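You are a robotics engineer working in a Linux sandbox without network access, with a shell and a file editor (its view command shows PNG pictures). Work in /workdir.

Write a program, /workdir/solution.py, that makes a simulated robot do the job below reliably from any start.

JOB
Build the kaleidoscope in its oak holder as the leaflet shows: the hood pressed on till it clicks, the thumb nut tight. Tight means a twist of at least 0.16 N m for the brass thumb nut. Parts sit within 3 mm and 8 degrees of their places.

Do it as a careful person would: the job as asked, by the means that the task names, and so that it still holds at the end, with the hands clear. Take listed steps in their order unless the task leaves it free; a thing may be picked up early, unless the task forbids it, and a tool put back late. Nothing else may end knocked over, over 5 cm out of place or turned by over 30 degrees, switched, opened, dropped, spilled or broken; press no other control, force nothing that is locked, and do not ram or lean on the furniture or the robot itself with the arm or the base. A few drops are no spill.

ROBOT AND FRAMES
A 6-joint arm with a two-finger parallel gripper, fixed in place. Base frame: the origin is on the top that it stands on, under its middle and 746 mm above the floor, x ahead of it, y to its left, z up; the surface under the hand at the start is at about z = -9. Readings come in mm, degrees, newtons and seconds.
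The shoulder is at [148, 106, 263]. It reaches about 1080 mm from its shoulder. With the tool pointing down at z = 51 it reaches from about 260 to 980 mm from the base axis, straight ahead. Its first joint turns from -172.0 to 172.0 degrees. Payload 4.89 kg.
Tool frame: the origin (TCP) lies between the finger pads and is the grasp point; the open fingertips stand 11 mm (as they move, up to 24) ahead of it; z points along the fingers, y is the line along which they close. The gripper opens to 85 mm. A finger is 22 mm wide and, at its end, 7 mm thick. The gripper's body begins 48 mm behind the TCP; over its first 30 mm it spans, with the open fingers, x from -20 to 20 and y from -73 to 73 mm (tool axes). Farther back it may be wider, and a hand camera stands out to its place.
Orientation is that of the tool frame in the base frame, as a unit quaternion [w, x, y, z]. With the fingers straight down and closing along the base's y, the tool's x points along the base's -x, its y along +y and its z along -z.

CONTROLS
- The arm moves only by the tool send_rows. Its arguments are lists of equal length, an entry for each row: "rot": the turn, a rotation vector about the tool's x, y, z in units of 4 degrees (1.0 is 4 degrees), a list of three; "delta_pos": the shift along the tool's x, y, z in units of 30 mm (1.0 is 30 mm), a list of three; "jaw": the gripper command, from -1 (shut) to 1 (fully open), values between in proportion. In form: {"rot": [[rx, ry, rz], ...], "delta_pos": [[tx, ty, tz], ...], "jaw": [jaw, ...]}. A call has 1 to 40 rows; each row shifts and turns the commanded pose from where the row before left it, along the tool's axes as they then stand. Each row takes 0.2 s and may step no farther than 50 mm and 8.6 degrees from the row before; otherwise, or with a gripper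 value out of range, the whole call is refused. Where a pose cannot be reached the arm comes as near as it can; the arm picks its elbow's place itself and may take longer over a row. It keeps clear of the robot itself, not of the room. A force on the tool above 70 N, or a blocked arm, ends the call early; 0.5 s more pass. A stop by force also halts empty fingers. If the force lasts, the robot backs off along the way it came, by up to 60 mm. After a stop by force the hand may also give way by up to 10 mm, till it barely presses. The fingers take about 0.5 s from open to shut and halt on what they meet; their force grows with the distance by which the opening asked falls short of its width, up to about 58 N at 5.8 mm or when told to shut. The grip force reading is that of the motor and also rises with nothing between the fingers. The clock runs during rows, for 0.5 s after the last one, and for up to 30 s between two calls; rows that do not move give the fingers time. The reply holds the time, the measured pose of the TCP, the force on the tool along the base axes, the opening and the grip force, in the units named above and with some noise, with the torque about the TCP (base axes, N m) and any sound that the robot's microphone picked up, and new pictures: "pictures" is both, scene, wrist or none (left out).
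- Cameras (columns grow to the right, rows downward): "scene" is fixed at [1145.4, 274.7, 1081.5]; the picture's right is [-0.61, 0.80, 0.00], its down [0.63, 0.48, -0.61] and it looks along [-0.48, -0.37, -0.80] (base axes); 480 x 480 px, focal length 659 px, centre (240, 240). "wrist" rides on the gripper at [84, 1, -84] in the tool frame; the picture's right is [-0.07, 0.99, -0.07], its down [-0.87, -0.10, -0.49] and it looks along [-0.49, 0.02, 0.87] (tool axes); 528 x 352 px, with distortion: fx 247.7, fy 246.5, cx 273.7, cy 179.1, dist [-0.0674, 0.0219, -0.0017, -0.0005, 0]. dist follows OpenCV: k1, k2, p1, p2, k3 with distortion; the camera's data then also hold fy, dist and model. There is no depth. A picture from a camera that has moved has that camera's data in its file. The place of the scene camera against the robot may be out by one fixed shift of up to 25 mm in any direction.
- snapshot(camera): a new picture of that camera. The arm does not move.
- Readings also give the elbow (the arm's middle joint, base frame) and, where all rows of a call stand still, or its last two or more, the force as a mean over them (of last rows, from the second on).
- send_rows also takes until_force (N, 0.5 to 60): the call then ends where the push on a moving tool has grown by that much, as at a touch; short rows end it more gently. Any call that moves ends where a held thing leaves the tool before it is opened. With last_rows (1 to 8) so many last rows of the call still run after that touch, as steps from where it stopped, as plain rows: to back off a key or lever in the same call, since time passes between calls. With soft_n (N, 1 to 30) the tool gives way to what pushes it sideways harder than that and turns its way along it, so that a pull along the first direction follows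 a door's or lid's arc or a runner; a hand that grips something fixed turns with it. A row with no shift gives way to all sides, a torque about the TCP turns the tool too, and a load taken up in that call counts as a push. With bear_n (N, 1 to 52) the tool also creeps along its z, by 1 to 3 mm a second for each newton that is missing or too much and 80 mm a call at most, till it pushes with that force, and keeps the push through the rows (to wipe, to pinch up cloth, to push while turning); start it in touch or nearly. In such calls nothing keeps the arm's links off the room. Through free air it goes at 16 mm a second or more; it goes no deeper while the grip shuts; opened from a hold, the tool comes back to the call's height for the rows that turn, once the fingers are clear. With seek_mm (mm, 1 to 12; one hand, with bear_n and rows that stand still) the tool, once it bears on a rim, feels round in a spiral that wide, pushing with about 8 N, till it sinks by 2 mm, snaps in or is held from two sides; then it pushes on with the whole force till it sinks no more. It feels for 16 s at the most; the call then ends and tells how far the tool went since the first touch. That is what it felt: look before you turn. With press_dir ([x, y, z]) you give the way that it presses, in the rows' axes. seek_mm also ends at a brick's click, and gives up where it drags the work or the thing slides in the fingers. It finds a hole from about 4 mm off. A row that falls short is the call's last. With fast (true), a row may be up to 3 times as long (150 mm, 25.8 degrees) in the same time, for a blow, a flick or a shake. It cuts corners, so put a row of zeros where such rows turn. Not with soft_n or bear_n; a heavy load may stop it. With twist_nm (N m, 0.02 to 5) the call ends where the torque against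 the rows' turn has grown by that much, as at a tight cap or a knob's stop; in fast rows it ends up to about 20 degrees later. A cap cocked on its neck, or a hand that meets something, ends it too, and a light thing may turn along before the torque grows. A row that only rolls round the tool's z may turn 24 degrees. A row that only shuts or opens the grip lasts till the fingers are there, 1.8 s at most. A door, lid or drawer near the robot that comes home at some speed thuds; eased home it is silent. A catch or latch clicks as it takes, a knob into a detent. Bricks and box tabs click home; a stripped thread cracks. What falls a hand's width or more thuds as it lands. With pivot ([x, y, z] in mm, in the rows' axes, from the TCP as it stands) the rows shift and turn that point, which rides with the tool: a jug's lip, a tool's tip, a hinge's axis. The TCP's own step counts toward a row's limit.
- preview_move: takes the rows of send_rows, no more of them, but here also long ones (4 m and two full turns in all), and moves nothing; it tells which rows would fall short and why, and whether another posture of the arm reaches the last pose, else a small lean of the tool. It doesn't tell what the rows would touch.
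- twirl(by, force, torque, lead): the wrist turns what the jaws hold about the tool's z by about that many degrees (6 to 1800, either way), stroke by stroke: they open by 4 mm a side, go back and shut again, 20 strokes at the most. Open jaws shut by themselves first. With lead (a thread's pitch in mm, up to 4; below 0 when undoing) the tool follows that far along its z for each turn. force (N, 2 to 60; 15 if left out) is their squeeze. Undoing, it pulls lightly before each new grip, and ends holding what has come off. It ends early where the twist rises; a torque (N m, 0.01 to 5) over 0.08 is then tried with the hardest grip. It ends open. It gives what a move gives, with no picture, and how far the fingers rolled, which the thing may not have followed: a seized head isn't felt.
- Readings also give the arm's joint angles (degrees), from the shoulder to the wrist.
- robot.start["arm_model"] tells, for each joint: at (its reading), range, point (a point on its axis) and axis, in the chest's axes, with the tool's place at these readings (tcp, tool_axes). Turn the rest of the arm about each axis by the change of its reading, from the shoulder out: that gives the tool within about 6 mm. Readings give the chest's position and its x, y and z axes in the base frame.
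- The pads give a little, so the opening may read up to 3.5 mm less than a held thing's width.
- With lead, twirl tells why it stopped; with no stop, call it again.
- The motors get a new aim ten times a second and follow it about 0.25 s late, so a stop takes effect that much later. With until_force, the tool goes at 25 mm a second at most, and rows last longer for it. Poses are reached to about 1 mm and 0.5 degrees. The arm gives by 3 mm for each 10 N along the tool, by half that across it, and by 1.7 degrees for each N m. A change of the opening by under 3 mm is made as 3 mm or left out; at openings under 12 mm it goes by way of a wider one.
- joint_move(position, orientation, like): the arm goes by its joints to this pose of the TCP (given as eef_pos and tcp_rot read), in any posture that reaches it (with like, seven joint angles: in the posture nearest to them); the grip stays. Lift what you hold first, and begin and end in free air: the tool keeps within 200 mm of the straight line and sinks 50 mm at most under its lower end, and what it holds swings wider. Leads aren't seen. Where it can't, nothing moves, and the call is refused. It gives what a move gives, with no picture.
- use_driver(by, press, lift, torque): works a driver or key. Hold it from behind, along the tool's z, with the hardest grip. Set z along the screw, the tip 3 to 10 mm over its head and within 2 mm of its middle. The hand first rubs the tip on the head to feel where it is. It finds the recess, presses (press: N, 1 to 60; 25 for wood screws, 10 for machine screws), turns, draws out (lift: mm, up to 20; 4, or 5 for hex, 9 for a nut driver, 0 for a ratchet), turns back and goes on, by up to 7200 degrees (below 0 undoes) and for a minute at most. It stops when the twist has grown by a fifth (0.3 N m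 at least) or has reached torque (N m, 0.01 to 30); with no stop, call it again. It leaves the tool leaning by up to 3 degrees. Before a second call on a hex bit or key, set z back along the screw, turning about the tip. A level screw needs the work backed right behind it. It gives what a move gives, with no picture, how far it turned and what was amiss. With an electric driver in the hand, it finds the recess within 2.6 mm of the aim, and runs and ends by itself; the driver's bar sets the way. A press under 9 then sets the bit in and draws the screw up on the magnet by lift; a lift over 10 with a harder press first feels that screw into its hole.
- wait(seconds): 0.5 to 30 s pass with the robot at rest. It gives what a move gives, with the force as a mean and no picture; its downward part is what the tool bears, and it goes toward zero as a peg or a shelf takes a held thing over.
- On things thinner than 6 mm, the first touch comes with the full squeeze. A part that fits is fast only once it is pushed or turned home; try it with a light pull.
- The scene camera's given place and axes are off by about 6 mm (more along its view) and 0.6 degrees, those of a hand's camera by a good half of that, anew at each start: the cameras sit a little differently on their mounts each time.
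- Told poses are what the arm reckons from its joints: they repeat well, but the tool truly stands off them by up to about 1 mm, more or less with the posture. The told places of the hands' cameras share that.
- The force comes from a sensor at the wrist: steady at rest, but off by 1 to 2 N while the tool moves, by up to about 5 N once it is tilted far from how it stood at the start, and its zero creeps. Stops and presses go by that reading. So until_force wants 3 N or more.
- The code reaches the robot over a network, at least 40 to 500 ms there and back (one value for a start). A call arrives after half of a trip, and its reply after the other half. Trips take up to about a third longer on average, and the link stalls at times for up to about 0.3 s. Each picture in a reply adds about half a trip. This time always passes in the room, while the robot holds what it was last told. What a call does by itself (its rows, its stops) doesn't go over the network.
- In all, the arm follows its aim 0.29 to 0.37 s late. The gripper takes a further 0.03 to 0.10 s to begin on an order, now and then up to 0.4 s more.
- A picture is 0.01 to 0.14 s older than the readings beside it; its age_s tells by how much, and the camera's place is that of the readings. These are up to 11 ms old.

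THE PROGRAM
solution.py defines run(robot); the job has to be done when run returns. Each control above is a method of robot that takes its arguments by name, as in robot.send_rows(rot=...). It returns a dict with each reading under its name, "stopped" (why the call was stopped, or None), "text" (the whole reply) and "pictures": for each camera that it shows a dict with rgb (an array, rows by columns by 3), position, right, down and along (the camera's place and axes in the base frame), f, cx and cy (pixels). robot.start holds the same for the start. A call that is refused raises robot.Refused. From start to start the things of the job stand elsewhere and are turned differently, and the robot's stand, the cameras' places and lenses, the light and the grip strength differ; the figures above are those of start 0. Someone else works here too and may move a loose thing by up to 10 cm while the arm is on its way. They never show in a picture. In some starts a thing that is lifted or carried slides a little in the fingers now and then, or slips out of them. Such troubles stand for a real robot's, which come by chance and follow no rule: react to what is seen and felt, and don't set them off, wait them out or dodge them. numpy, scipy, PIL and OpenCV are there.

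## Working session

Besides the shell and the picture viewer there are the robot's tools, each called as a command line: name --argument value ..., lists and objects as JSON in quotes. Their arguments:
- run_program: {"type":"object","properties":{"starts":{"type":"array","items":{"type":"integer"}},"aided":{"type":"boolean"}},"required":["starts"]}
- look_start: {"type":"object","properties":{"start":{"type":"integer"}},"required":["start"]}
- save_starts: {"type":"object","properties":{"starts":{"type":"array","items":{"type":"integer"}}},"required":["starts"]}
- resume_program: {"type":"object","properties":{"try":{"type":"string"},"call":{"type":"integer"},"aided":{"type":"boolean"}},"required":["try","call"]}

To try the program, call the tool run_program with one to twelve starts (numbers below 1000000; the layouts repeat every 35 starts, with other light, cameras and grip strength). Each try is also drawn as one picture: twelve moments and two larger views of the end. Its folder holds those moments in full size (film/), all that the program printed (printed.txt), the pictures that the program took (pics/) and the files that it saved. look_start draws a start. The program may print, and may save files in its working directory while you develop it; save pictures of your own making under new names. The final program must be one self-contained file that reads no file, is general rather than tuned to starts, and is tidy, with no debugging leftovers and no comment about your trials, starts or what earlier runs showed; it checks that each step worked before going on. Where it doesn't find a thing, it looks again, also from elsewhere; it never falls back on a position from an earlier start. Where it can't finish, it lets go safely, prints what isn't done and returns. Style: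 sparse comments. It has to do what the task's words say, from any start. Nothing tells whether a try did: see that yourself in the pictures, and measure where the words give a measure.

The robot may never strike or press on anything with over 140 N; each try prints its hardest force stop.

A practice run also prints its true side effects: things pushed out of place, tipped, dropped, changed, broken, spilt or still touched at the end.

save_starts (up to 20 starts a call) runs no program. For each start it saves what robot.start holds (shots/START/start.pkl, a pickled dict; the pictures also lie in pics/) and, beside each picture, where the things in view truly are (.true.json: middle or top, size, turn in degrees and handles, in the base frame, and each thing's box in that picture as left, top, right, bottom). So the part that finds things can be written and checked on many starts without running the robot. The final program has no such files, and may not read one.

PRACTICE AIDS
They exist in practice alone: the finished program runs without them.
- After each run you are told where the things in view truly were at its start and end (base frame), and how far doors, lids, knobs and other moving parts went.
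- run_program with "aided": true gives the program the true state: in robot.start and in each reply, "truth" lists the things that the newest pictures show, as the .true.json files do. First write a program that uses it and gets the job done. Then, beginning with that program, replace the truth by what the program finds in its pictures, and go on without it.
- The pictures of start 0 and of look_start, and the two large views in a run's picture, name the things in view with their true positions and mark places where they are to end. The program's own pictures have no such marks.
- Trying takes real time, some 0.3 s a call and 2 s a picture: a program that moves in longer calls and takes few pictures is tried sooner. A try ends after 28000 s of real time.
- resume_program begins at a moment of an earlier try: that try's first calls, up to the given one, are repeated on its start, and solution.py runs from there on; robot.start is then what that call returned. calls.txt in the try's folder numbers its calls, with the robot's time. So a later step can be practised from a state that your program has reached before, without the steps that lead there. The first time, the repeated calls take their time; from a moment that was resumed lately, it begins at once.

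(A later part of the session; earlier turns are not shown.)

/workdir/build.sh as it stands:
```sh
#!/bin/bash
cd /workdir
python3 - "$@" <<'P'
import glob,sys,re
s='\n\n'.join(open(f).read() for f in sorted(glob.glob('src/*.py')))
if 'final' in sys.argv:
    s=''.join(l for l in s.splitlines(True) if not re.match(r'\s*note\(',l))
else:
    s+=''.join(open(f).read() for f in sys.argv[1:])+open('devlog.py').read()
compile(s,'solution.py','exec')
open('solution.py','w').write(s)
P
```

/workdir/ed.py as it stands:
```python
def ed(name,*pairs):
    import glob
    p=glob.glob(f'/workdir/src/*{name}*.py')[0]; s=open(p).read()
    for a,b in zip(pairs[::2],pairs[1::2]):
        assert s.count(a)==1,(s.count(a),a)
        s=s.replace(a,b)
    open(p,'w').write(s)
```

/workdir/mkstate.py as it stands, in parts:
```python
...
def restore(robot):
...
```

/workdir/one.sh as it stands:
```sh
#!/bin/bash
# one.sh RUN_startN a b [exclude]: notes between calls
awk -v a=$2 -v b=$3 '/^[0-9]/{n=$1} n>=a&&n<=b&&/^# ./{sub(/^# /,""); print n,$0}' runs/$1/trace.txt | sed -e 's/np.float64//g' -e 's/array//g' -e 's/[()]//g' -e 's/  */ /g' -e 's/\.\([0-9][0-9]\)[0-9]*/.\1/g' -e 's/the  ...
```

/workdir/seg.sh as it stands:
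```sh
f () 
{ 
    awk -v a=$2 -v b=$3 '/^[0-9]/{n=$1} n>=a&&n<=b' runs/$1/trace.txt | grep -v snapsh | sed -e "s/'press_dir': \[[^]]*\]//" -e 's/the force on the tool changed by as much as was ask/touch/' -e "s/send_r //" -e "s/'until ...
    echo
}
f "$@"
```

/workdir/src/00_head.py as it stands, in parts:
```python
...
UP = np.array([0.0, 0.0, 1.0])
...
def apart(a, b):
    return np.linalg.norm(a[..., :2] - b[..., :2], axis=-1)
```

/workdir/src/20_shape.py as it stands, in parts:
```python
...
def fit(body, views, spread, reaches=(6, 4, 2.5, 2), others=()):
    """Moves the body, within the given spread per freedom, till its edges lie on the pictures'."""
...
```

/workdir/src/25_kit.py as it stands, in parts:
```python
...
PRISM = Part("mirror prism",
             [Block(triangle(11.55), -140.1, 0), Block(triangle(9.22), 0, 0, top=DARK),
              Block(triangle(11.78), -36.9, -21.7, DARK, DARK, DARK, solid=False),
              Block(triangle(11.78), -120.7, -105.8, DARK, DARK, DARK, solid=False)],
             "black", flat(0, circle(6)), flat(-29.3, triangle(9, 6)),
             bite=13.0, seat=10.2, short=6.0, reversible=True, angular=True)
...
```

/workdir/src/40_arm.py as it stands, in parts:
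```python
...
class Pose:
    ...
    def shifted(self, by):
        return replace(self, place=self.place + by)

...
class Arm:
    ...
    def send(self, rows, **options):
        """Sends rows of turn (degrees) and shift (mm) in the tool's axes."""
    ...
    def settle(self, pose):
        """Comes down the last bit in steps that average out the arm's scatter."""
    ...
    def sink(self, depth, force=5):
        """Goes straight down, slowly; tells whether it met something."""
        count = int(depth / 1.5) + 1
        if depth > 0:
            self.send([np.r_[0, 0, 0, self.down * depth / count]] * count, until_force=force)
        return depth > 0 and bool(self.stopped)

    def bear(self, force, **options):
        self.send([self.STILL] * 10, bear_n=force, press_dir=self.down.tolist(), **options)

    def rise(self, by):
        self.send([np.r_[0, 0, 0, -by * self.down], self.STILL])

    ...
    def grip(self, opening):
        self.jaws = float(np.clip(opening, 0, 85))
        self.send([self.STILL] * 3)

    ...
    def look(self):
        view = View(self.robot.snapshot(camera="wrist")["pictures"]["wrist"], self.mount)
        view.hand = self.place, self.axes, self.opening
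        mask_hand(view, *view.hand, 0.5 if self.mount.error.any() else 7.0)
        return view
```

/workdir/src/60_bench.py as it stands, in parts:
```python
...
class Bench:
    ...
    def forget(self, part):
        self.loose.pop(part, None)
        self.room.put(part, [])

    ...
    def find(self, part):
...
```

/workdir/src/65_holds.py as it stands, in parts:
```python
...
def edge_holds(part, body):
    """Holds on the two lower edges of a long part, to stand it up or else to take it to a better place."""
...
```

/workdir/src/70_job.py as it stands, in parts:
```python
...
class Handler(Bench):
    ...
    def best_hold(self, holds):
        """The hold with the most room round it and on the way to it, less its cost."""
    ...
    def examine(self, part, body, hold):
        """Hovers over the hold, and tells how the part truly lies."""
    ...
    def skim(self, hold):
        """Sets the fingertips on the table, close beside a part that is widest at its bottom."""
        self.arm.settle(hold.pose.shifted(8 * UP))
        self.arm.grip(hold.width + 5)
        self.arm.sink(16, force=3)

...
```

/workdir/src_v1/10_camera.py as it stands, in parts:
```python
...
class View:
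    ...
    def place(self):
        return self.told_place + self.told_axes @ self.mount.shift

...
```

View /workdir/tmp/a.png

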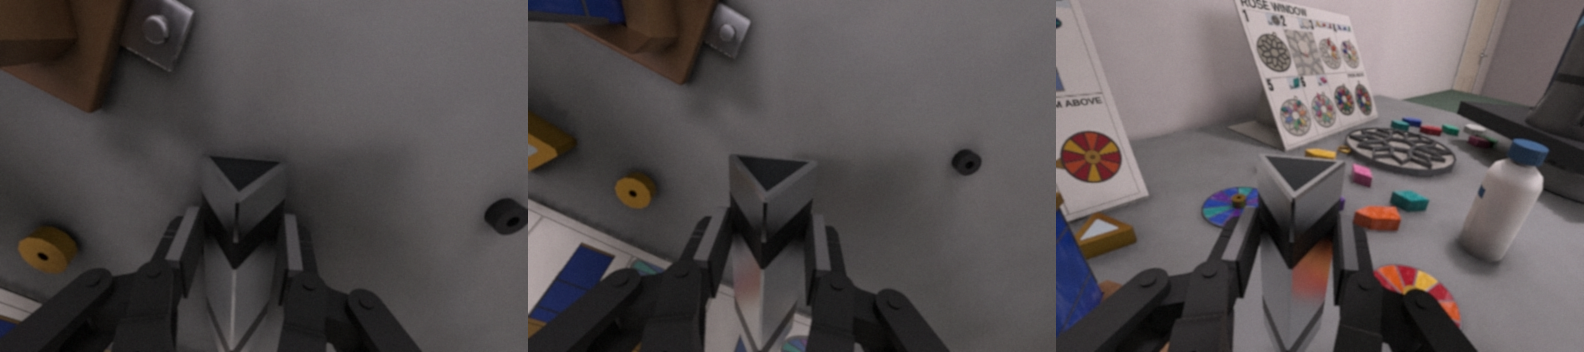

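```bash
cd /workdir; cat exp6.py | head -60; echo ------; cat exp8.py; echo -----; cat exp9.py; cat devlog.py
```

```text
def run(robot):
    self=Builder(robot); self.survey()
    for part in (SLEEVE,SPACER,NUT,RED_WHEEL,HOOD,BLUE_WHEEL):
        if part in self.loose and self.loose[part].axes[2,2]>.99 and self.loose[part].match>.8 and part not in (NUT,HOOD): continue
        self.failed=[]
        for k in range(6):
            note('=====',part.name)
            try:
                ok=self.pick(part,self.find(part))
            except Trouble as t:
                note('TROUBLE',t); ok=isinstance(t,Missing)
            self.let_go(part)
            if ok: break
        print(part.name,k,ok)
------

def run(robot):
    self=Builder(robot); self.survey(); arm=self.arm
    body=self.find(PRISM); self.forget(PRISM)
    def free(a):
        P=body.place*[1,1,0]+(self.room.table+10)*UP+np.arange(30,190,10)[:,None]*level(a)
        return self.room.tree.query(P)[0].min()-0.5*max(apart(P[7],self.linkage.shoulder)-820,0)
    fall=max(body.yaw+np.array([0.,120,240]),key=free)
    hold=self.best_hold([h for h in standing_holds(PRISM,body) if h.pose.pitch==0 and abs(wrap(h.pose.heading+90-fall,180))<5],45)
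    body=self.examine(PRISM,body,hold); arm.settle(hold.pose); arm.grip(hold.width-4.3); out=[]
    for k in range(8):
        arm.send([np.r_[0,0,0,0,0,2.5],arm.STILL,arm.STILL,arm.STILL]); r=robot.log[-1][2]; out.append((round(r.get('mean force',r['ft_force'])[2]),round(r['grasp_force'])))
    print('slide',out[3:])
    arm.grip(85); arm.go(hold.pose.shifted(-16*UP)); arm.send([np.r_[0,0,0,4*level(fall)@arm.axes]]*17); arm.go(arm.pose.at_height(300))
    res=[]
    for pitch,under in ((0,4.3),(0,9),(25,4.3),(25,9)):
        try:
            body=self.find(PRISM) if not res else body; self.forget(PRISM)
            holds=[]
            if not body.lying: raise Trouble('stands')
            for heading,_ in headings(PRISM,body):
                pose,width=centred(body,Pose(body.middle,heading,pitch))
                pose=pose.shifted(-tip_depth(width)*pose.axes[:,2]+(body.foot-body.middle[2]+11*np.sin(np.radians(pitch)))*UP)
                holds.append(Hold(pose,width,0))
            hold=self.best_hold(holds,10); body=self.examine(PRISM,body,hold); hold.pose=centred(body,replace(hold.pose,heading=hold.pose.heading+wrap(bearing(body.axes[:,2])-hold.pose.heading,180)))[0]
            self.skim(hold); arm.grip(hold.width-under); o=arm.opening
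            arm.send([np.r_[0,0,0,-0.6*arm.down]]*30+[arm.STILL]*10); res.append((pitch,under,round(body.foot-self.room.table),round(hold.width-o,1),round(hold.width-arm.opening,1),bool(arm.holding))); arm.look()
            if arm.holding: arm.sink(25,3)
            arm.grip(56); arm.rise(40)
        except Trouble as t: res.append(str(t)[:20])
    print(str(res).replace('np.float64',''))
-----

def run(robot):
    self=Builder(robot); self.arm.go(self.arm.pose.at_height(300)); self.survey()
    for k in range(5):
        note('=====',PRISM.name)
        try:
            body=self.find(PRISM)
            if not body.lying: break
            self.pick(PRISM,body)
        except Trouble as t: print(t); note('TROUBLE',t)
        self.let_go(PRISM)
    print('rounds',k,'lying',body.lying)

class Logged:
    def __init__(s, robot):
        s._r=robot; s.start=robot.start; s.Refused=robot.Refused; s.log=[('start',{},robot.start)]; s.f=open('trace.txt','w'); s.n=0
    def __getattr__(s, name):
        def call(**kw):
            r=getattr(s._r,name)(**kw); s.log.append((name,kw,r)); s.n+=1
            o={k:v for k,v in kw.items() if k not in('rot','delta_pos','jaw')}
            x={k:v for k,v in r.items() if k not in ('stopped','text','pictures','truth','time_s','eef_pos','tcp_rot','ft_force','wrist_torque','opening','grasp_force','joint angles','elbow','chest position','chest axes') and not k.startswith(('joints allow','stop','mean f'))}
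            print(s.n,name[:6],len(kw.get('jaw',[])),o or '',r.get('time_s'),r.get('eef_pos'),'F',r.get('ft_force'),'T',r.get('wrist_torque'),'o',r.get('opening'),r.get('grasp_force'),(r.get('stopped') or '')[:70],x or '',file=s.f,flush=True)
            return r
        return call
    def note(s,*a):
        print('#',*a,file=s.f,flush=True)
_run=run
def run(robot):
    import pickle,builtins
    np.set_printoptions(precision=2,suppress=True,linewidth=170)
    L=Logged(robot); globals()['note']=L.note
    if robot.start.get('time_s',1)>0 or 'arm_model' not in robot.start:
        L.start={**robot.wait(seconds=0.5),'pictures':robot.snapshot(camera='wrist')['pictures'],'arm_model':{'at': [-56.64, -7.12, 0.0, 116.97, 109.83, 90.0, -56.65], 'range': [[-170.0, 170.0], [-95.0, 112.0], [0.0, 0.0], [2.0, 164.0], [-66.0, 273.0], [-170.0, 170.0], [-175.0, 175.0]], 'point': [[60.0, 0.0, 0.0], [175.3, 75.9, 0.0], [175.3, 75.9, 0.0], [36.9, 47.8, 421.8], [239.6, -260.1, 288.6], [345.7, -190.3, 288.6], [400.7, -273.8, 188.6]], 'axis': [[0.0, 0.0, 1.0], [0.8353, 0.5498, 0.0], [0.0, 0.0, 0.0], [0.8353, 0.5498, 0.0], [-0.8353, -0.5498, 0.0], [-0.5498, 0.8353, 0.0004], [-0.0001, 0.0003, -1.0]], 'slides': [False, False, False, False, False, False, False], 'tcp': [400.6, -273.7, 46.5], 'tool_axes': [[-1.0, -0.0001, 0.0001], [-0.0001, 1.0, 0.0003], [-0.0001, 0.0003, -1.0]]}}; L.log[0]=('start',{},L.start)
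    try: _run(L)
    finally: pickle.dump(L.log,open('log.pkl','wb'))
```

```bash
cd /workdir && ls -d runs/01[45]* runs/029* runs/030* runs/03[1-4]*; for r in $(ls -d runs/014* | head -1) $(ls -d runs/015* | head -1); do awk '/^def run\(robot\)/{c++} c==2' $r/solution.py | awk '/^class Logged/{exit} 1' | cut -c1-220; head -c 900 $r/printed.txt; done; for r in runs/030*; do echo $r; cat $r/printed.txt | head -3; tail -1 $r/calls.txt | cut -c1-60; done
```

```text
runs/014_start11
runs/015_start11
runs/029_start105
runs/029_start106
runs/029_start107
runs/029_start108
runs/029_start11
runs/029_start110
runs/029_start126
runs/029_start15
runs/030_start105
runs/030_start107
runs/030_start108
runs/030_start110
runs/030_start126
runs/031_start106
runs/032_start105
runs/033_start126
runs/034_start110
def run(robot):
    self=Builder(robot); self.survey(); arm=self.arm
    self.pick(RED_WHEEL,self.find(RED_WHEEL)); self.let_go(RED_WHEEL)
    for mode,under in (('touch',4.3),('touch',8),('bear',4.3),('bear',8),('bear',30)):
        body=self.find(PRISM); self.forget(PRISM); hold=self.choose_hold(PRISM,body); body=self.examine(PRISM,body,hold); hold=self.choose_hold(PRISM,body)
        note('TEST',mode,under,hold.width,self.room.table); self.skim(hold)
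        if mode=='bear': arm.bear(6)
        arm.grip(hold.width-under); arm.look()
        for k in (2,3,10): arm.rise(k)
        arm.look(); arm.sink(20,3); arm.grip(56); arm.rise(40)

def run(robot):
    self=Builder(robot); self.survey(); arm=self.arm
    self.on_table=np.array([[690,-340,0],[740,-330,0.]])
    self.pick(RED_WHEEL,self.find(RED_WHEEL)); self.let_go(RED_WHEEL)
    for mode,under in (('touch',4.3),('touch',8),('bear',4.3),('bear',8),('bear',30)):
        body=self.find(PRISM); self.forget(PRISM); hold=self.choose_hold(PRISM,body); body=self.examine(PRISM,body,hold); hold=self.choose_hold(PRISM,body)
        note('TEST',mode,under,hold.width,self.room.table); self.skim(hold)
        if mode=='bear': arm.bear(6)
        arm.grip(hold.width-under); arm.look()
        for k in (2,3,10): arm.rise(k)
        arm.look(); arm.sink(20,3); arm.grip(56); arm.rise(40)

runs/030_start105
slide [(20, 22), (25, 22), (25, 22), (25, 22), (25, 22)]
[(0, 4.3, 1, (0.3), (0.3), True), (0, 9, 1, (0.3), (0.3), True), (25, 4.3, 1, (0.3), (0.3), True), (25, 9, 1, (0.3), (0.3), True)]
186 418.9 s send_rows
runs/030_start107
slide [(19, 43), (24, 43), (28, 43), (32, 42), (35, 38)]
[(0, 4.3, 0, (2.7), (3.4), False), (0, 9, 0, (5.8), (13.5), False), 'there is no room for', 'there is no room for']
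146 265.2 s send_rows
runs/030_start108
slide [(23, 33), (27, 32), (31, 33), (37, 33), (42, 33)]
[(0, 4.3, 1, (0.0), (0.0), True), (0, 9, 1, (0.4), (0.4), True), (25, 4.3, 1, (0.0), (0.0), True), (25, 9, 1, (0.0), (0.0), True)]
186 435.8 s send_rows
runs/030_start110
slide [(22, 18), (24, 18), (24, 19), (24, 18), (22, 18)]
[(0, 4.3, 0, (0.0), (0.0), True), (0, 9, 1, (0.0), (0.0), True), (25, 4.3, 1, (0.0), (0.0), True), (25, 9, 1, (0.0), (0.0), True)]
186 412.5 s send_rows
runs/030_start126
slide [(18, 44), (23, 44), (27, 44), (32, 44), (36, 44)]
['there is no room for', 'there is no room for', 'there is no room for', 'there is no room for']
110 221.9 s snapshot
```

```bash
cd /workdir && for r in 029_start11 029_start107 030_start107; do echo $r; cat runs/$r/printed.txt | head -3 | cut -c1-200; ./one.sh $r 50 200 'doubt|route|weight|close' | head -8; done; cat mkstate.py; cat exp_state.py | cut -c1-200 | tail -12
```

```text
029_start11
slide [(18, 35), (23, 35), (28, 35), (32, 35), (35, 35), (35, 36)]
['stopped in row 6: th', 'stopped in row 6: th', 'stopped in row 11: t', 'the mirror prism is ']
60 spot mirror prism [ 446.45, -272.57, 59.24], 0.9, [0., 0., 1.]
60 pose 0.94 [ 451., -274., 138.], -107, 0, None, 0.0
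99 spot mirror prism [ 447.38, -272.97, 59.44], 0.9, [0., 0., 1.]
99 pose 0.99 [ 444., -276., 15.], -47, 0, None, 0
107 pose 0.99 [ 444., -277., 15.], -47, 0, None, 0
115 pose 0.94 [ 456., -265., 18.], -107, 25, None, 0
123 pose 0.94 [ 455., -266., 18.], -107, 25, None, 0
029_start107
slide [(13, 42), (16, 42), (20, 42), (22, 42), (26, 42), (29, 42)]
['stopped in row 7: th', 'stopped in row 7: th', 'stopped in row 7: th', 'stopped in row 6: th']
60 spot mirror prism [ 827.55, -235.73, 62.27], 0.94, [0., 0., 1.]
60 pose 0.97 [ 822., -239., 144.], -62, 0, None, 0.0
99 spot mirror prism [ 829.16, -236.63, 61.85], 0.94, [0., 0., 1.]
99 pose 0.66 [ 834., -240., 14.], 58, 0, None, 0
107 pose 0.72 [ 834., -239., 14.], 58, 0, None, 0
115 pose 0.91 [ 830., -249., 17.], 59, 25, None, 0
123 pose 0.91 [ 830., -250., 17.], 59, 25, None, 0
030_start107
slide [(19, 43), (24, 43), (28, 43), (32, 42), (35, 38)]
[(0, 4.3, 0, (2.7), (3.4), False), (0, 9, 0, (5.8), (13.5), False), 'there is no room for', 'there is no room for']
60 spot mirror prism [ 827.54, -235.72, 62.16], 0.94, [0., 0., 1.]
60 pose 0.97 [ 822., -239., 144.], -62, 0, None, 0.0
98 spot mirror prism [ 897.16, -199.34, 3.77], 0.95, [0.88, 0.48, 0. ]
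110 spot mirror prism [ 897.24, -199.47, 2.87], 0.97, [0.88, 0.48, 0. ]
110 pose 0.86 [ 897., -199., 13.], 29, 0, None, 0
128 pose 1.2 [ 897., -199., 14.], 29, 0, None, 0
146 pose -inf None
146 pose -inf None
"""mkstate.py RUN n [expN.py]: builds a dev solution that goes on from the program's state at call n"""
import sys,pickle,base64,zlib,os,subprocess
run,n=sys.argv[1],int(sys.argv[2]); f=f'/workdir/tmp/state_{run}_{n}.pkl'
if not os.path.exists(f):
    from replay import *
    B,G=replay(run,n); bd=lambda b:(b.scale,b.place,b.axes,b.match)
    S=dict(barrel=bd(B.barrel),holder=bd(B.holder),built=[p.name for p in B.built],loose={p.name:bd(b) for p,b in B.loose.items()},
      last={p.name:v for p,v in B.last_seen.items()},things={getattr(k,'name',k):v.astype('f4') for k,v in B.room.things.items()},
      table=B.room.table,home=B.room.home,mount=B.arm.mount.error,cruise=B.cruise,on_table=B.on_table)
    pickle.dump(S,open(f,'wb'))
open('/workdir/exp_state.py','w').write(f'''
def restore(robot):
    import pickle,base64,zlib
    S=pickle.loads(zlib.decompress(base64.b64decode({base64.b64encode(zlib.compress(open(f,'rb').read()))!r})))
    N={{p.name:p for p in ORDER}}; B=Builder(robot)
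    B.barrel,B.holder=Body(BARREL,*S['barrel']),Body(HOLDER,*S['holder']); B.built=[N[k] for k in S['built']]
    B.loose={{N[k]:Body(N[k].blocks,*v) for k,v in S['loose'].items()}}; B.last_seen={{N[k]:v for k,v in S['last'].items()}}
    for k,v in S['things'].items(): B.room.put(N.get(k,k),v)
    B.room.table,B.room.home,B.cruise,B.on_table=S['table'],S['home'],S['cruise'],S['on_table']; B.arm.mount.set(S['mount'])
    B.arm.jaws=min(B.arm.opening,85)
    return B
def run(robot):
    B=restore(robot); part=ORDER[len(B.built)]; B.let_go(part)
    try: B.add(part); print('added',part.name)
    except Trouble as t: print('FAILED',t)
''')
subprocess.run(['./build.sh','exp_state.py',*sys.argv[3:]])

s=open('solution.py').read().replace("for _ in range(20):\n            note(\"=====","for _ in range(10):\n            note(\"====="); open('solution.py','w').write(s)
    S=pickle.loads(zlib.decompress(base64.b64decode(b'eJy83Q10XHW97/8pgWLGaCQlOYFAmkwHAoGESDA2IZKZ3Z0QAWWMUVExFrSlxPAg0FB8nEQlBZkqTMBMVFIEWsCooYAExZK9d30qqQTEgpJ6sMRaH4hVe0SxB+9892++e79Z//9Zx3XXuYe17j
    N={p.name:p for p in ORDER}; B=Builder(robot)
    B.barrel,B.holder=Body(BARREL,*S['barrel']),Body(HOLDER,*S['holder']); B.built=[N[k] for k in S['built']]
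    B.loose={N[k]:Body(N[k].blocks,*v) for k,v in S['loose'].items()}; B.last_seen={N[k]:v for k,v in S['last'].items()}
    for k,v in S['things'].items(): B.room.put(N.get(k,k),v)
    B.room.table,B.room.home,B.cruise,B.on_table=S['table'],S['home'],S['cruise'],S['on_table']; B.arm.mount.set(S['mount'])
    B.arm.jaws=min(B.arm.opening,85)
    return B
def run(robot):
    B=restore(robot); part=ORDER[len(B.built)]; B.let_go(part)
    try: B.add(part); print('added',part.name)
    except Trouble as t: print('FAILED',t)
```

```bash
cd /workdir && python3 - <<'P'
from ed import ed
ed('job','''            self.decoys += [(part, body)] * (body.match < 0.7)
''','''            if body.match < 0.7:
                self.decoys.append((part, body))
''')
P
cat > exp10.py <<'P'

def run(robot):
    self=restore(robot); arm=self.arm; body=self.find(PRISM); self.forget(PRISM)
    for pitch,press,under in ((0,20,4.3),(0,45,4.3),(-20,20,4.3),(-20,45,4.3),(-40,45,4.3),(0,45,30),(-20,45,30)):
        try:
            def choose(): return self.best_hold([replace(h,spare=9) for h in edge_holds(PRISM,body) if h.pose.pitch==pitch])
            body=self.examine(PRISM,body,choose()); hold=choose()
            self.skim(hold); arm.bear(10); arm.bear(press); z=arm.place[2]
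            arm.grip(hold.width-under); o=arm.opening; f=robot.log[-1][2]['ft_force'][2]; os=[]
            for k in range(4):
                arm.send([np.r_[0,0,0,-1.5*arm.down]]*(3+3*k)+[arm.STILL]*2); os.append((round(hold.width-arm.opening,1),round(robot.log[-1][2]['ft_force'][2])))
            print(str((pitch,press,under,round(f),round(hold.width-o,1),os,bool(arm.holding))).replace('np.float64',''))
            if arm.holding: arm.sink(50,3)
            arm.grip(56); arm.rise(30)
        except Trouble as t: print(pitch,press,str(t)[:40])
P
python3 mkstate.py 030_start107 98 exp10.py
```

```text
Traceback (most recent call last):
  File "/workdir/mkstate.py", line 6, in <module>
    B,G=replay(run,n); bd=lambda b:(b.scale,b.place,b.axes,b.match)
        ~~~~~~^^^^^^^
  File "/workdir/replay.py", line 22, in replay
    try: G['_run'](R())
         ~~~~~~~~~^^^^^
  File "/workdir/runs/030_start107/solution.py", line 1744, in run
    arm.send([np.r_[0,0,0,0,0,2.5],arm.STILL,arm.STILL,arm.STILL]); r=robot.log[-1][2]; out.append((round(r.get('mean force',r['ft_force'])[2]),round(r['grasp_force'])))
                                                                      ~~~~~~~~~^^^^
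TypeError: 'function' object is not subscriptable
```

resume_program --try "030_start107" --call 98

```text
start 107: the program ran to its end; ended at 1883 s after 843 calls; force stops 0; side effects: none; picture: runs/038_start107/film.png
truly, at the start (base frame, mm): mirror prism middle [832.0, -239.0, 63.0], turned 58.0 degrees; long brass sleeve middle [601.0, -318.0, 8.0], turned -104.0 degrees; blue glass wheel middle [452.0, -161.0, 1.0], turned -113.0 degrees; black spacer middle [776.0, -288.0, -3.0], turned 49.0 degrees; red glass wheel middle [491.0, -347.0, 1.0], turned 115.0 degrees; brass end hood middle [598.0, -90.0, 3.0], turned -7.0 degrees; brass thumb nut middle [771.0, -387.0, 0.0], turned 144.0 degrees; kaleidoscope barrel middle [584.0, -252.0, 107.0], turned -178.0 degrees; kaleidoscope leaflet middle [593.0, -529.0, 132.0], turned -178.0 degrees; copper patina bottle middle [732.0, -167.0, 67.0], turned -163.0 degrees; pink glass lozenge middle [276.0, -403.0, 2.0], turned 139.0 degrees; purple glass petal middle [255.0, -314.0, 2.0], turned -125.0 degrees; orange glass petal middle [276.0, -215.0, 2.0], turned -128.0 degrees
truly, at the end (base frame, mm): blue glass wheel middle [586.0, -281.0, 164.0], turned -152.0 degrees; red glass wheel middle [586.0, -281.0, 190.0], turned 73.0 degrees; brass end hood middle [577.0, -254.0, 142.0], turned -56.0 degrees; brass thumb nut middle [586.0, -281.0, 206.0], turned -9.0 degrees; kaleidoscope barrel middle [584.0, -252.0, 107.0], turned -177.0 degrees; kaleidoscope leaflet middle [593.0, -529.0, 132.0], turned -178.0 degrees; copper patina bottle middle [732.0, -167.0, 67.0], turned -163.0 degrees; pink glass lozenge middle [276.0, -403.0, 2.0], turned 139.0 degrees
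With the mirror prism: the mirror prism is not in the hand.
With the mirror prism: stopped in row 2: the held thing left the tool; the commanded pose is now the measured one.
With the mirror prism: stopped in row 3: the held thing left the tool; the commanded pose is now the measured one.
With the mirror prism: stopped in row 3: the held thing left the tool; the commanded pose is now the measured one.
With the mirror prism: the mirror prism is not in the hand.
With the mirror prism: stopped in row 2: the held thing left the tool; the commanded pose is now the measured one.
With the mirror prism: stopped in row 2: the force on the tool changed by as much as was asked; the commanded pose now lies on the row's line, as far along as the tool got.
With the mirror prism: stopped in row 2: the force on the tool changed by as much as was asked; the commanded pose now lies on the row's line, as far along as the tool got.
The kaleidoscope is built.
```

```bash
cd /workdir && ./one.sh 038_start107 48 480 'doubt|route|weight|close|in hand' | awk '/===== hood/{exit} 1' | cut -c1-110
```

```text
60 spot mirror prism [ 897.38, -199.27, 2.69], 0.96, [0.88, 0.48, 0. ]
60 pose 0.95 [ 897., -199., 15.], 29, 0, -90.0, 0.0
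67 pose 1.2 [ 897., -199., 16.], 29, 0, -90.0, 0.0
76 TROUBLE the mirror prism is not in the hand [ 898. -198.9 17.8]
78 ===== mirror prism
91 spot mirror prism [ 899.68, -199.71, 2.9 ], 0.96, [0.88, 0.48, 0. ]
91 pose 0.87 [ 900., -200., 15.], -152, 0, -89.99, 0.0
98 pose 1.12 [ 898., -200., 16.], -152, 0, -89.99, 0.0
109 TROUBLE stopped in row 2: the held thing left the tool [ 897.8 -200.5 30.8]
111 ===== mirror prism
124 spot mirror prism [ 900.64, -199.92, 2.73], 0.97, [0.88, 0.48, 0. ]
124 pose 0.71 [ 919., -190., 15.], -152, 0, -89.99, 0.16
131 pose 0.96 [ 917., -191., 16.], -152, 0, -89.99, 0.16
142 TROUBLE stopped in row 3: the held thing left the tool [ 916.9 -190.3 33.7]
144 ===== mirror prism
157 spot mirror prism [ 900.79, -199.61, 2.87], 0.96, [0.88, 0.47, 0. ]
157 pose 0.71 [ 874., -214., 15.], 28, 0, -90.0, 0.24
164 pose 0.96 [ 873., -213., 16.], 28, 0, -90.0, 0.24
175 TROUBLE stopped in row 3: the held thing left the tool [ 874.1 -213.8 29.4]
177 ===== mirror prism
190 spot mirror prism [ 900.04, -199.86, 3.45], 0.95, [0.89, 0.46, 0. ]
190 pose 0.55 [ 936., -181., 16.], -152, 0, -89.99, 0.32
197 pose 0.78 [ 935., -181., 16.], -153, 0, -89.99, 0.32
206 TROUBLE the mirror prism is not in the hand [ 935.8 -181.6 18.4]
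208 ===== mirror prism
221 spot mirror prism [ 900.36, -201.07, 2.99], 0.96, [0.89, 0.46, 0. ]
221 pose 0.55 [ 855., -225., 15.], 28, 0, -90.0, 0.4
228 pose 0.8 [ 855., -224., 16.], 28, 0, -90.0, 0.4
239 TROUBLE stopped in row 2: the held thing left the tool [ 855.5 -223.3 20.3]
241 ===== mirror prism
254 spot mirror prism [ 902.07, -201.02, 3.03], 0.96, [0.89, 0.46, 0. ]
266 spot mirror prism [ 902.1 , -201.15, 2.78], 0.96, [0.89, 0.46, 0. ]
266 pose 0.45 [ 902., -201., 15.], 27, 0, -90.0, 0.0
273 pose 0.7 [ 902., -201., 16.], 27, 0, -90.0, 0.0
284 TROUBLE stopped in row 2: touch [ 901.1 -200.6 20.5]
286 ===== mirror prism
299 spot mirror prism [ 901.54, -201.77, 2.92], 0.96, [0.89, 0.46, 0. ]
299 pose 0.33 [ 897., -204., 17.], -152, 14, -89.99, 0.04
306 pose 0.58 [ 895., -205., 18.], -153, 14, -90.0, 0.04
317 TROUBLE stopped in row 2: touch [ 896.2 -204.9 20.7]
319 ===== mirror prism
332 spot mirror prism [ 902.12, -202.37, 3.11], 0.96, [0.89, 0.46, 0. ]
332 pose 0.21 [ 875., -216., 15.], 27, 0, -90.0, 0.24
339 pose 0.46 [ 875., -216., 16.], 28, 0, -90.0, 0.24
354 SLID [-4.19 -0.08 2.9 ]
354 pose 0.75 [ 549., -112., 98.], 40, -90, None, 0.18
362 set down -6.37
365 ===== mirror prism
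378 spot mirror prism [ 542.4 , -120.65, 62.5 ], 0.86, [0., 0., 1.]
378 pose 0.97 [ 547., -117., 144.], -55, 0, None, 0.0
385 pose 1.22 [ 547., -117., 144.], -55, 0, None, 0.0
392 last [0.14 0.07 0. ] 0.96 [-0.76 -0.08 0.31]
406 sunk mirror prism 1.9 [ 0.55 -0.27]
416 in place mirror prism [0.49 0.29 0.21] 0.92
416 ===== mirror prism
```

```bash
cd /workdir && python3 mkstate.py 038_start107 60 exp10.py && tail -45 solution.py | head -20 | cut -c1-100
```

```text
    B.room.table,B.room.home,B.cruise,B.on_table=S['table'],S['home'],S['cruise'],S['on_table']; B.a
    B.arm.jaws=min(B.arm.opening,85)
    return B
def run(robot):
    B=restore(robot); part=ORDER[len(B.built)]; B.let_go(part)
    try: B.add(part); print('added',part.name)
    except Trouble as t: print('FAILED',t)

def run(robot):
    self=restore(robot); arm=self.arm; body=self.find(PRISM); self.forget(PRISM)
    for pitch,press,under in ((0,20,4.3),(0,45,4.3),(-20,20,4.3),(-20,45,4.3),(-40,45,4.3),(0,45,30)
        try:
            def choose(): return self.best_hold([replace(h,spare=9) for h in edge_holds(PRISM,body) 
            body=self.examine(PRISM,body,choose()); hold=choose()
            self.skim(hold); arm.bear(10); arm.bear(press); z=arm.place[2]
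            arm.grip(hold.width-under); o=arm.opening; f=robot.log[-1][2]['ft_force'][2]; os=[]
            for k in range(4):
                arm.send([np.r_[0,0,0,-1.5*arm.down]]*(3+3*k)+[arm.STILL]*2); os.append((round(hold.
            print(str((pitch,press,under,round(f),round(hold.width-o,1),os,bool(arm.holding))).repla
            if arm.holding: arm.sink(50,3)
```

resume_program --try "030_start107" --call 98

```text
start 107: the program ran to its end; ended at 506 s after 150 calls; force stops 0; side effects: none; picture: runs/039_start107/film.png
truly, at the start (base frame, mm): mirror prism middle [832.0, -239.0, 63.0], turned 58.0 degrees; long brass sleeve middle [601.0, -318.0, 8.0], turned -104.0 degrees; blue glass wheel middle [452.0, -161.0, 1.0], turned -113.0 degrees; black spacer middle [776.0, -288.0, -3.0], turned 49.0 degrees; red glass wheel middle [491.0, -347.0, 1.0], turned 115.0 degrees; brass end hood middle [598.0, -90.0, 3.0], turned -7.0 degrees; brass thumb nut middle [771.0, -387.0, 0.0], turned 144.0 degrees; kaleidoscope barrel middle [584.0, -252.0, 107.0], turned -178.0 degrees; kaleidoscope leaflet middle [593.0, -529.0, 132.0], turned -178.0 degrees; copper patina bottle middle [732.0, -167.0, 67.0], turned -163.0 degrees; pink glass lozenge middle [276.0, -403.0, 2.0], turned 139.0 degrees; purple glass petal middle [255.0, -314.0, 2.0], turned -125.0 degrees; orange glass petal middle [276.0, -215.0, 2.0], turned -128.0 degrees
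truly, at the end (base frame, mm): mirror prism middle [902.0, -207.0, 2.0], turned 118.0 degrees; long brass sleeve middle [601.0, -318.0, 8.0], turned -104.0 degrees; blue glass wheel middle [452.0, -161.0, 1.0], turned -113.0 degrees; black spacer middle [776.0, -288.0, -3.0], turned 49.0 degrees; red glass wheel middle [491.0, -347.0, 1.0], turned 115.0 degrees; brass end hood middle [598.0, -90.0, 3.0], turned -7.0 degrees; brass thumb nut middle [771.0, -387.0, 0.0], turned 144.0 degrees; copper patina bottle middle [732.0, -167.0, 67.0], turned -163.0 degrees; grinder coolant bottle middle [926.0, -369.0, 67.0], turned 165.0 degrees; kaleidoscope barrel middle [584.0, -252.0, 107.0], turned -178.0 degrees; kaleidoscope leaflet middle [593.0, -529.0, 132.0], turned -178.0 degrees
(0, 20, 4.3, 20, (0.1), [((0.6), 13), ((1.7), 0), ((2.1), -2), ((2.1), -2)], True)
(0, 45, 4.3, 47, (0.1), [((1.2), 40), ((1.2), 23), ((4.5), 2), ((5.4), 0)], False)
(-20, 20, 4.3, 22, (0.1), [((2.1), 15), ((2.5), 1), ((2.5), 1), ((2.5), 1)], False)
(-20, 45, 4.3, 46, (0.1), [((1.0), 36), ((1.0), 22), ((3.6), 2), ((3.6), 0)], False)
-40 45 there is no room for the hand
(0, 45, 30, 46, (0.6), [((2.5), 41), ((2.5), 24), ((4.1), 7), ((25.2), 9)], True)
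(-20, 45, 30, 48, (0.1), [((2.5), 43), ((2.5), 26), ((8.5), 12), ((25.6), 7)], True)
```

```bash
cd /workdir; for r in "74 76" "105 109" "138 142" "280 284" "346 363"; do ./seg.sh 038_start107 $r 150 | grep -v '^#' | grep -v wait | sed -e 's/T \[[^]]*\]//' -e 's/stopped in row//' | cut -c1-100; done
```

```text
74 3  313.6 [897.0, -198.5, 23.1] F [-0.5, 0.4, 0.2]  o 47.3 0.0  
75 11 {3} 316.1 [896.9, -198.8, 13.2] F [-0.6, 0.5, 0.9]  o 47.3 0.1  10: touch 
76 3  318.5 [898.0, -198.9, 17.8] F [-1.7, 1.2, 4.2]  o 37.6 41.9  3: the held thing left the tool; 

105 3  386.3 [897.7, -199.7, 23.5] F [-0.4, 0.2, 0.6]  o 47.3 0.0  
106 11 {3} 388.8 [897.7, -200.1, 13.3] F [-0.5, 0.1, 1.1]  o 47.3 0.1  10: touch 
107 3  391.1 [898.0, -200.7, 16.5] F [-0.7, -0.2, 1.8]  o 39.2 16.2  3: the held thing left the tool
109 4 {7} 392.8 [897.8, -200.5, 30.8] F [-0.8, 0.3, -0.4]  o 36.1 0.0  2: the held thing left the to

138 3  457.8 [916.8, -190.1, 24.1] F [-0.5, -0.4, 0.3]  o 47.3 0.0  
139 11 {3} 460.2 [917.0, -190.1, 13.5] F [-0.7, -0.3, 1.1]  o 47.3 0.3  9: touche 
140 3  462.5 [917.2, -191.0, 16.5] F [-2.0, 0.0, 6.2]  o 39.2 14.1  
142 4 {7} 464.4 [916.9, -190.3, 33.7] F [-0.9, 0.3, 0.1]  o 35.6 0.1  3: the held thing left the too

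280 3  753.1 [902.2, -200.4, 23.6] F [-1.0, 0.4, 0.5]  o 47.3 0.0  
281 11 {3} 755.5 [902.3, -200.5, 13.1] F [-1.3, 0.6, 0.9]  o 47.3 0.1  9: touche 
282 3  757.0 [902.3, -200.8, 16.5] F [-1.9, -1.0, 6.1]  o 39.2 18.3  
284 4 {7} 758.9 [901.1, -200.6, 20.5] F [-0.9, 0.4, 0.1]  o 37.2 0.1  2: touche 

346 3  896.4 [874.5, -216.1, 24.3] F [-1.2, 0.4, 0.2]  o 47.3 0.1  
347 11 {3} 899.0 [874.6, -216.2, 13.1] F [-0.8, 0.3, 0.8]  o 47.3 0.0  10: touch 
348 3  900.4 [874.8, -215.9, 14.8] F [-0.1, -0.6, 4.3]  o 40.7 28.7  
350 4 {7} 903.3 [874.6, -215.8, 45.1] F [-1.0, 0.5, -1.2]  o 39.6 21.9  
352 4 {7} 906.7 [874.4, -215.8, 77.3] F [-1.1, 0.5, -1.3]  o 39.6 20.7  
355 19  913.0 [550.6, -111.6, 254.1] F [-1.9, -3.7, -0.4]  o 39.6 21.2  
356 10 {7} 919.2 [548.3, -112.1, 129.3] F [-2.2, -3.6, -0.3]  o 39.6 21.4  
358 4 {7} 921.6 [549.3, -111.7, 106.5] F [-2.3, -4.0, -0.2]  o 39.6 21.1  
359 2 {5} 922.6 [548.9, -112.9, 104.9] F [-2.1, -3.7, -0.2]  o 39.6 21.0  
360 2 {5} 923.6 [549.8, -112.4, 103.5] F [-2.5, -3.8, 0.0]  o 39.6 20.2  
361 2 {5} 924.7 [548.3, -112.3, 102.4] F [-2.1, -4.2, 0.0]  o 39.6 20.9  
362 19 {3} 927.1 [548.5, -112.1, 91.8] F [-2.1, -3.4, 1.4]  o 39.6 21.2  9: touche 
363 3  928.5 [548.5, -112.1, 91.8] F [-2.3, -3.4, 1.3]  o 56.1 0.1  
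```

```bash
cd /workdir && python3 - <<'P'
import pickle,numpy as np,cv2
L=pickle.load(open('runs/036_start174/log.pkl','rb'))
ims=[]
for k,(x,y) in ((476,(245,185)),(468,(245,185)),(74,(245,205))):
    im=L[k][2]['pictures']['wrist']['rgb'][y-55:y+55,x-55:x+55,::-1].astype(float)
    im=255*np.clip(im/140,0,1)**0.6
    ims.append(cv2.resize(im.astype('u1'),None,fx=3.5,fy=3.5,interpolation=cv2.INTER_CUBIC))
cv2.imwrite('tmp/a.png',np.hstack(ims))
P
```

```text
(no output)
```

View /workdir/tmp/a.png

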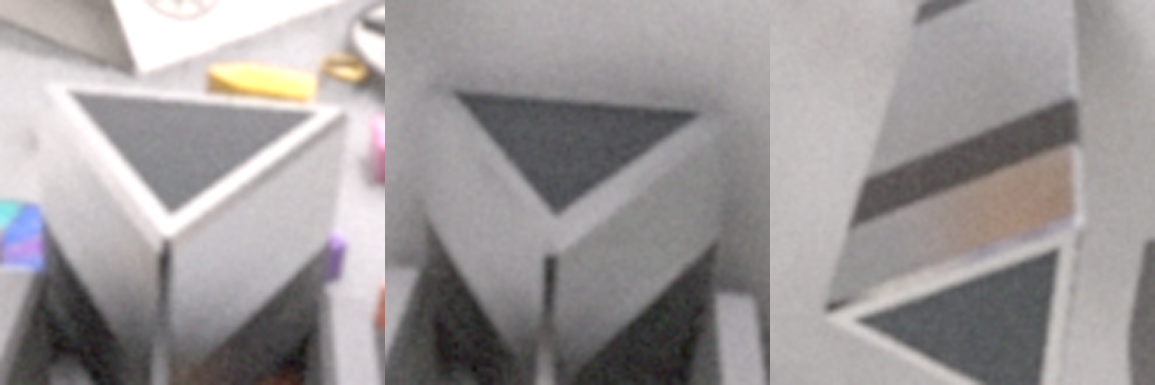

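```bash
cd /workdir; f(){ ./seg.sh $1 $2 $3 200 | grep -v '^#' | grep -v wait | sed -e 's/stopped in row//' -e "s/{'bear_n'://" | cut -c1-125; }; f 039_start107 24 37; f 039_start107 50 56; f 038_start107 391 393; f 030_start105 118 122
```

```text
24 2 {5} 219.2 [896.8, -198.5, 23.8] F [-0.4, 0.5, 0.2] T [-0.08, -0.07, 0.01] o 62.5 0.0  
25 3  220.6 [896.8, -198.5, 23.8] F [-0.4, 0.2, -0.1] T [-0.03, -0.06, 0.01] o 47.3 0.0  
26 11 {3} 223.1 [896.8, -198.5, 13.3] F [-0.4, 0.0, 0.6] T [0.03, -0.03, 0.0] o 47.3 0.2  10: touch 
27 10  10, } 225.7 [897.0, -198.8, 13.0] F [-3.1, 0.5, 10.1] T [0.22, 0.17, 0.0] o 47.5 2.6  
28 10  20, } 228.3 [897.7, -199.3, 13.4] F [-5.5, 0.3, 19.0] T [0.11, 0.19, 0.0] o 45.5 4.2  
29 3  230.0 [898.2, -199.1, 14.1] F [-3.6, 2.1, 20.2] T [0.07, 0.14, 0.0] o 41.6 36.0  
30 5  231.6 [898.1, -199.1, 14.1] F [0.1, 0.6, 12.7] T [0.06, 0.1, 0.01] o 41.1 34.9  
31 8  234.4 [896.8, -198.5, 16.8] F [-0.7, 0.1, 0.4] T [-0.09, -0.07, -0.01] o 40.0 23.8  
32 11  237.3 [896.7, -198.4, 29.8] F [-0.5, -0.2, -1.7] T [0.03, -0.07, -0.01] o 39.6 22.8  
33 14  240.7 [896.6, -198.3, 47.7] F [-0.7, -0.1, -2.1] T [0.01, -0.1, -0.03] o 39.6 21.7  
34 34 {3} 245.9 [897.0, -199.0, 17.6] F [-0.6, 0.3, 0.2] T [-0.01, -0.19, 0.02] o 39.6 21.5  23: touch 
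35 3  247.3 [897.0, -199.0, 17.6] F [-0.5, 0.3, 0.2] T [-0.05, -0.08, 0.02] o 56.1 0.1  
36 2  248.4 [896.5, -198.8, 47.7] F [-0.6, 0.3, -0.4] T [-0.06, -0.08, 0.0] o 56.1 0.0  
37 3  249.9 [896.5, -198.8, 47.7] F [-0.6, 0.2, -0.4] T [-0.04, -0.09, 0.0] o 62.0 0.1  

50 10  10, } 281.1 [897.2, -200.8, 13.0] F [-3.4, 0.9, 10.0] T [-0.01, 0.07, 0.0] o 47.5 1.8  
51 10  45, } 283.7 [898.4, -202.2, 12.8] F [-15.2, 1.8, 45.7] T [0.44, 0.55, 0.04] o 47.3 14.0  
52 3  285.1 [899.2, -202.6, 14.0] F [-14.8, 0.6, 46.9] T [0.32, 0.43, 0.04] o 41.6 36.7  
53 5  286.8 [900.7, -202.7, 15.3] F [-7.8, -0.4, 40.3] T [0.11, 0.07, -0.01] o 40.5 20.8  
54 8  289.0 [900.6, -202.7, 15.3] F [2.8, -2.1, 23.4] T [0.03, -0.02, -0.03] o 40.5 20.3  
55 11  291.7 [897.9, -200.7, 18.5] F [-0.2, 0.1, 1.5] T [-0.03, -0.05, 0.0] o 37.2 3.9  10: the held thing left the tool; the
56 14  295.2 [897.7, -200.5, 35.7] F [-0.8, 0.2, -0.2] T [-0.03, -0.12, 0.0] o 36.3 0.1  

391 2 {5} 983.9 [544.9, -115.0, 144.5] F [-1.0, 0.4, 0.9] T [-0.07, -0.15, 0.0] o 56.1 0.1  
393 3  985.6 [545.0, -115.0, 144.1] F [-1.0, 0.8, 0.3] T [-0.15, -0.13, 0.0] o 36.3 42.0  

118 4 {7} 243.3 [626.9, -350.0, 24.9] F [0.6, -0.3, 0.5] T [0.04, 0.11, 0.01] o 61.9 0.0  
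119 2 {5} 244.5 [627.1, -350.1, 22.9] F [0.4, -0.3, 0.2] T [0.05, 0.06, 0.01] o 61.9 0.0  
120 2 {5} 245.7 [626.9, -350.1, 22.0] F [0.1, -0.2, 0.4] T [0.04, 0.0, -0.01] o 61.9 0.1  
121 2 {5} 246.9 [627.1, -349.8, 21.0] F [-0.4, -0.1, 0.5] T [0.01, -0.07, -0.02] o 61.9 0.0  
122 3  248.5 [627.1, -349.8, 20.9] F [-0.1, 0.4, 0.4] T [-0.05, -0.02, -0.02] o 47.2 0.0  
```

```bash
cd /workdir && cat > exp10.py <<'P'

def run(robot):
    self=restore(robot); arm=self.arm; body=self.find(PRISM); self.forget(PRISM)
    V=[dict(),dict(pre=1,under=2.2),dict(pre=1,under=2.2,press=6),dict(pre=1,under=2.2,press=14),dict(pre=1,under=2.2,press=6,fast=1),
       dict(press=10,fast=1),dict(pre=1,under=2.2,press=6,pitch=14),dict(pre=1,under=2.2,press=6,roll=1),dict(pre=1,under=2.2,press=6,roll=-1),
       dict(pre=1,under=5,press=6,roll=5),dict(pre=1,under=30,press=6),dict(pre=1,under=2.2,press=6,off=45)]
    for v in V:
        out=[]
        for rep in range(3):
          try:
            def choose(): return self.best_hold([replace(h,spare=9) for h in edge_holds(PRISM,body) if h.pose.pitch==v.get('pitch',0) and apart(h.pose.place,body.middle)>=v.get('off',0)])
            if rep==0: body=self.examine(PRISM,body,choose())
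            else: body=fit(body,[arm.look()],[3,3,0,0,0,3,0,0])
            hold=choose(); arm.grip(hold.width+9)
            arm.settle(hold.pose.shifted(8*UP))
            if 'roll' in v: arm.send([np.r_[v['roll'],0,0,0,23*np.radians(v['roll']),0],arm.STILL]); arm.down=-UP@arm.axes
            arm.grip(hold.width+5); arm.sink(16,force=3)
            if 'pre' in v: arm.grip(hold.width+v['pre'])
            if 'press' in v: arm.bear(v['press'])
            z=arm.place[2]; arm.grip(hold.width-v.get('under',4.3)); arm.send([arm.STILL]*2); o=arm.opening; z=arm.place[2]-z
            if 'fast' in v: arm.rise(35)
            else: arm.send([np.r_[0,0,0,-2.5*arm.down]]*14)
            arm.send([arm.STILL]*8)
            out.append(f"{z:.1f}/{hold.width-o:.1f}>"+(f"{hold.width-arm.opening:.1f}({arm.squeeze:.0f})" if arm.holding else 'X'))
            if arm.holding: arm.sink(40,3); arm.grip(60); arm.rise(35)
            else: arm.grip(60)
          except Trouble as t: out.append(str(t)[:12])
        print(*[f'{k}{x}' for k,x in v.items()],':',*out)
P
python3 mkstate.py 038_start107 60 exp10.py
```

```text
(no output)
```

resume_program --try "030_start107" --call 98

```text
start 107: the program ran to its end; ended at 1250 s after 630 calls; force stops 0; side effects: the hand isn't clear of scope prism; picture: runs/040_start107/film.png
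truly, at the start (base frame, mm): mirror prism middle [832.0, -239.0, 63.0], turned 58.0 degrees; long brass sleeve middle [601.0, -318.0, 8.0], turned -104.0 degrees; blue glass wheel middle [452.0, -161.0, 1.0], turned -113.0 degrees; black spacer middle [776.0, -288.0, -3.0], turned 49.0 degrees; red glass wheel middle [491.0, -347.0, 1.0], turned 115.0 degrees; brass end hood middle [598.0, -90.0, 3.0], turned -7.0 degrees; brass thumb nut middle [771.0, -387.0, 0.0], turned 144.0 degrees; kaleidoscope barrel middle [584.0, -252.0, 107.0], turned -178.0 degrees; kaleidoscope leaflet middle [593.0, -529.0, 132.0], turned -178.0 degrees; copper patina bottle middle [732.0, -167.0, 67.0], turned -163.0 degrees; pink glass lozenge middle [276.0, -403.0, 2.0], turned 139.0 degrees; purple glass petal middle [255.0, -314.0, 2.0], turned -125.0 degrees; orange glass petal middle [276.0, -215.0, 2.0], turned -128.0 degrees
truly, at the end (base frame, mm): mirror prism middle [920.0, -217.0, 2.0], turned 121.0 degrees; blue glass wheel middle [452.0, -161.0, 1.0], turned -113.0 degrees; black spacer middle [776.0, -288.0, -3.0], turned 49.0 degrees; red glass wheel middle [491.0, -347.0, 1.0], turned 115.0 degrees; brass end hood middle [598.0, -90.0, 3.0], turned -7.0 degrees; grinder coolant bottle middle [926.0, -369.0, 67.0], turned 165.0 degrees; copper patina bottle middle [732.0, -167.0, 67.0], turned -163.0 degrees; kaleidoscope barrel middle [584.0, -252.0, 107.0], turned -178.0 degrees; kaleidoscope leaflet middle [593.0, -529.0, 132.0], turned -178.0 degrees
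: 3.1/2.5>X 3.7/3.0>X 3.2/3.0>X
pre1 under2.2 : 1.6/1.7>X 2.6/2.5>X 6.6/2.1>X
pre1 under2.2 press6 : 0.4/0.1>X 0.5/0.1>X 0.7/0.6>X
pre1 under2.2 press14 : 0.5/0.1>X 0.1/0.1>X 0.5/0.1>X
pre1 under2.2 press6 fast1 : 1.6/1.7>X 0.7/0.6>X 0.2/0.1>X
press10 fast1 : 1.2/0.6>2.1(24) 1.7/1.2>X 1.4/0.6>2.1(23)
pre1 under2.2 press6 pitch14 : 1.9/1.7>X 0.6/0.6>X 0.3/0.1>X
pre1 under2.2 press6 roll1 : 0.3/0.6>X 0.5/0.6>X 0.6/0.6>X
pre1 under2.2 press6 roll-1 : 1.9/1.7>X 0.9/1.0>X 1.3/1.2>X
pre1 under5 press6 roll5 : 1.4/3.2>X 1.2/3.0>X 1.0/3.0>X
pre1 under30 press6 : 0.5/0.6>2.1(52) 5.2/5.0>X 2.6/2.5>X
pre1 under2.2 press6 off45 : 0.5/0.6>X 0.4/0.1>X 0.6/0.6>X
```

```bash
cd /workdir; python3 - <<'P'
import pickle,numpy as np,cv2
ims=[]
for run,ks in (('036_start174',(473,476)),('038_start107',(354,357))):
  L=pickle.load(open(f'runs/{run}/log.pkl','rb'))
  for k in ks:
    im=L[k][2]['pictures']['wrist']['rgb'][130:352,185:305,::-1].astype(float)
    im=255*np.clip(im/170,0,1)**0.7
    ims.append(cv2.resize(im.astype('u1'),None,fx=2.4,fy=2.4,interpolation=cv2.INTER_CUBIC))
cv2.imwrite('tmp/a.png',np.hstack(ims))
P
./one.sh 038_start107 348 362 'weight'; for r in 031_start106 032_start105 033_start126 034_start110; do grep -E '^# (in hand|SLID|set down)' runs/$r/trace.txt | head -5 | cut -c1-60| tr '\n' ' '; echo; done
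```

```text
349 in hand [0.01 0.07 4.09] 8.51 0.97
354 in hand [-4.17 -0.08 2.9 ] 0.24 0.98
354 SLID [-4.19 -0.08 2.9 ]
354 pose 0.75 [ 549., -112., 98.], 40, -90, None, 0.18
357 in hand [-4.22 -0.22 2.62] 0.36 0.98
362 set down -6.37
# in hand [ 0.62  0.3  -1.09] -0.6 0.64 # in hand [-0.89 -0.52  0.92] 0.03 0.86 # SLID [-0.89 -0.52  0.92] # in hand [-9.08 -1.21  5.73] -0.7 0.78 # SLID [-8.21 -0.69  4.81] 
# in hand [-1.43 -0.68  1.16] 0.52 0.69 # in hand [-0.21  0.37  0.53] 0.01 0.72 # in hand [-0.23  0.08 -0.2 ] 0.36 0.75 # set down 3.416049541623801 
# in hand [-1.12  0.39  3.11] -0.8 0.77 # in hand [ 0.53 -0.33 -0.47] 0.44 0.73 # in hand [ 2.68  0.64 -3.66] 0.25 0.49 # in hand [ 1.69  0.55 -2.29] 0.09 0.4 # set down 1.244066040288879 
# in hand [-8.14  0.39  3.69] -1.29 0.42 # in hand [ 6.18 -0.51 -3.72] 1.17 0.9 # in hand [ 0.02 -0.21  0.04] 1.46 0.78 # set down -3.873443313860057 
```

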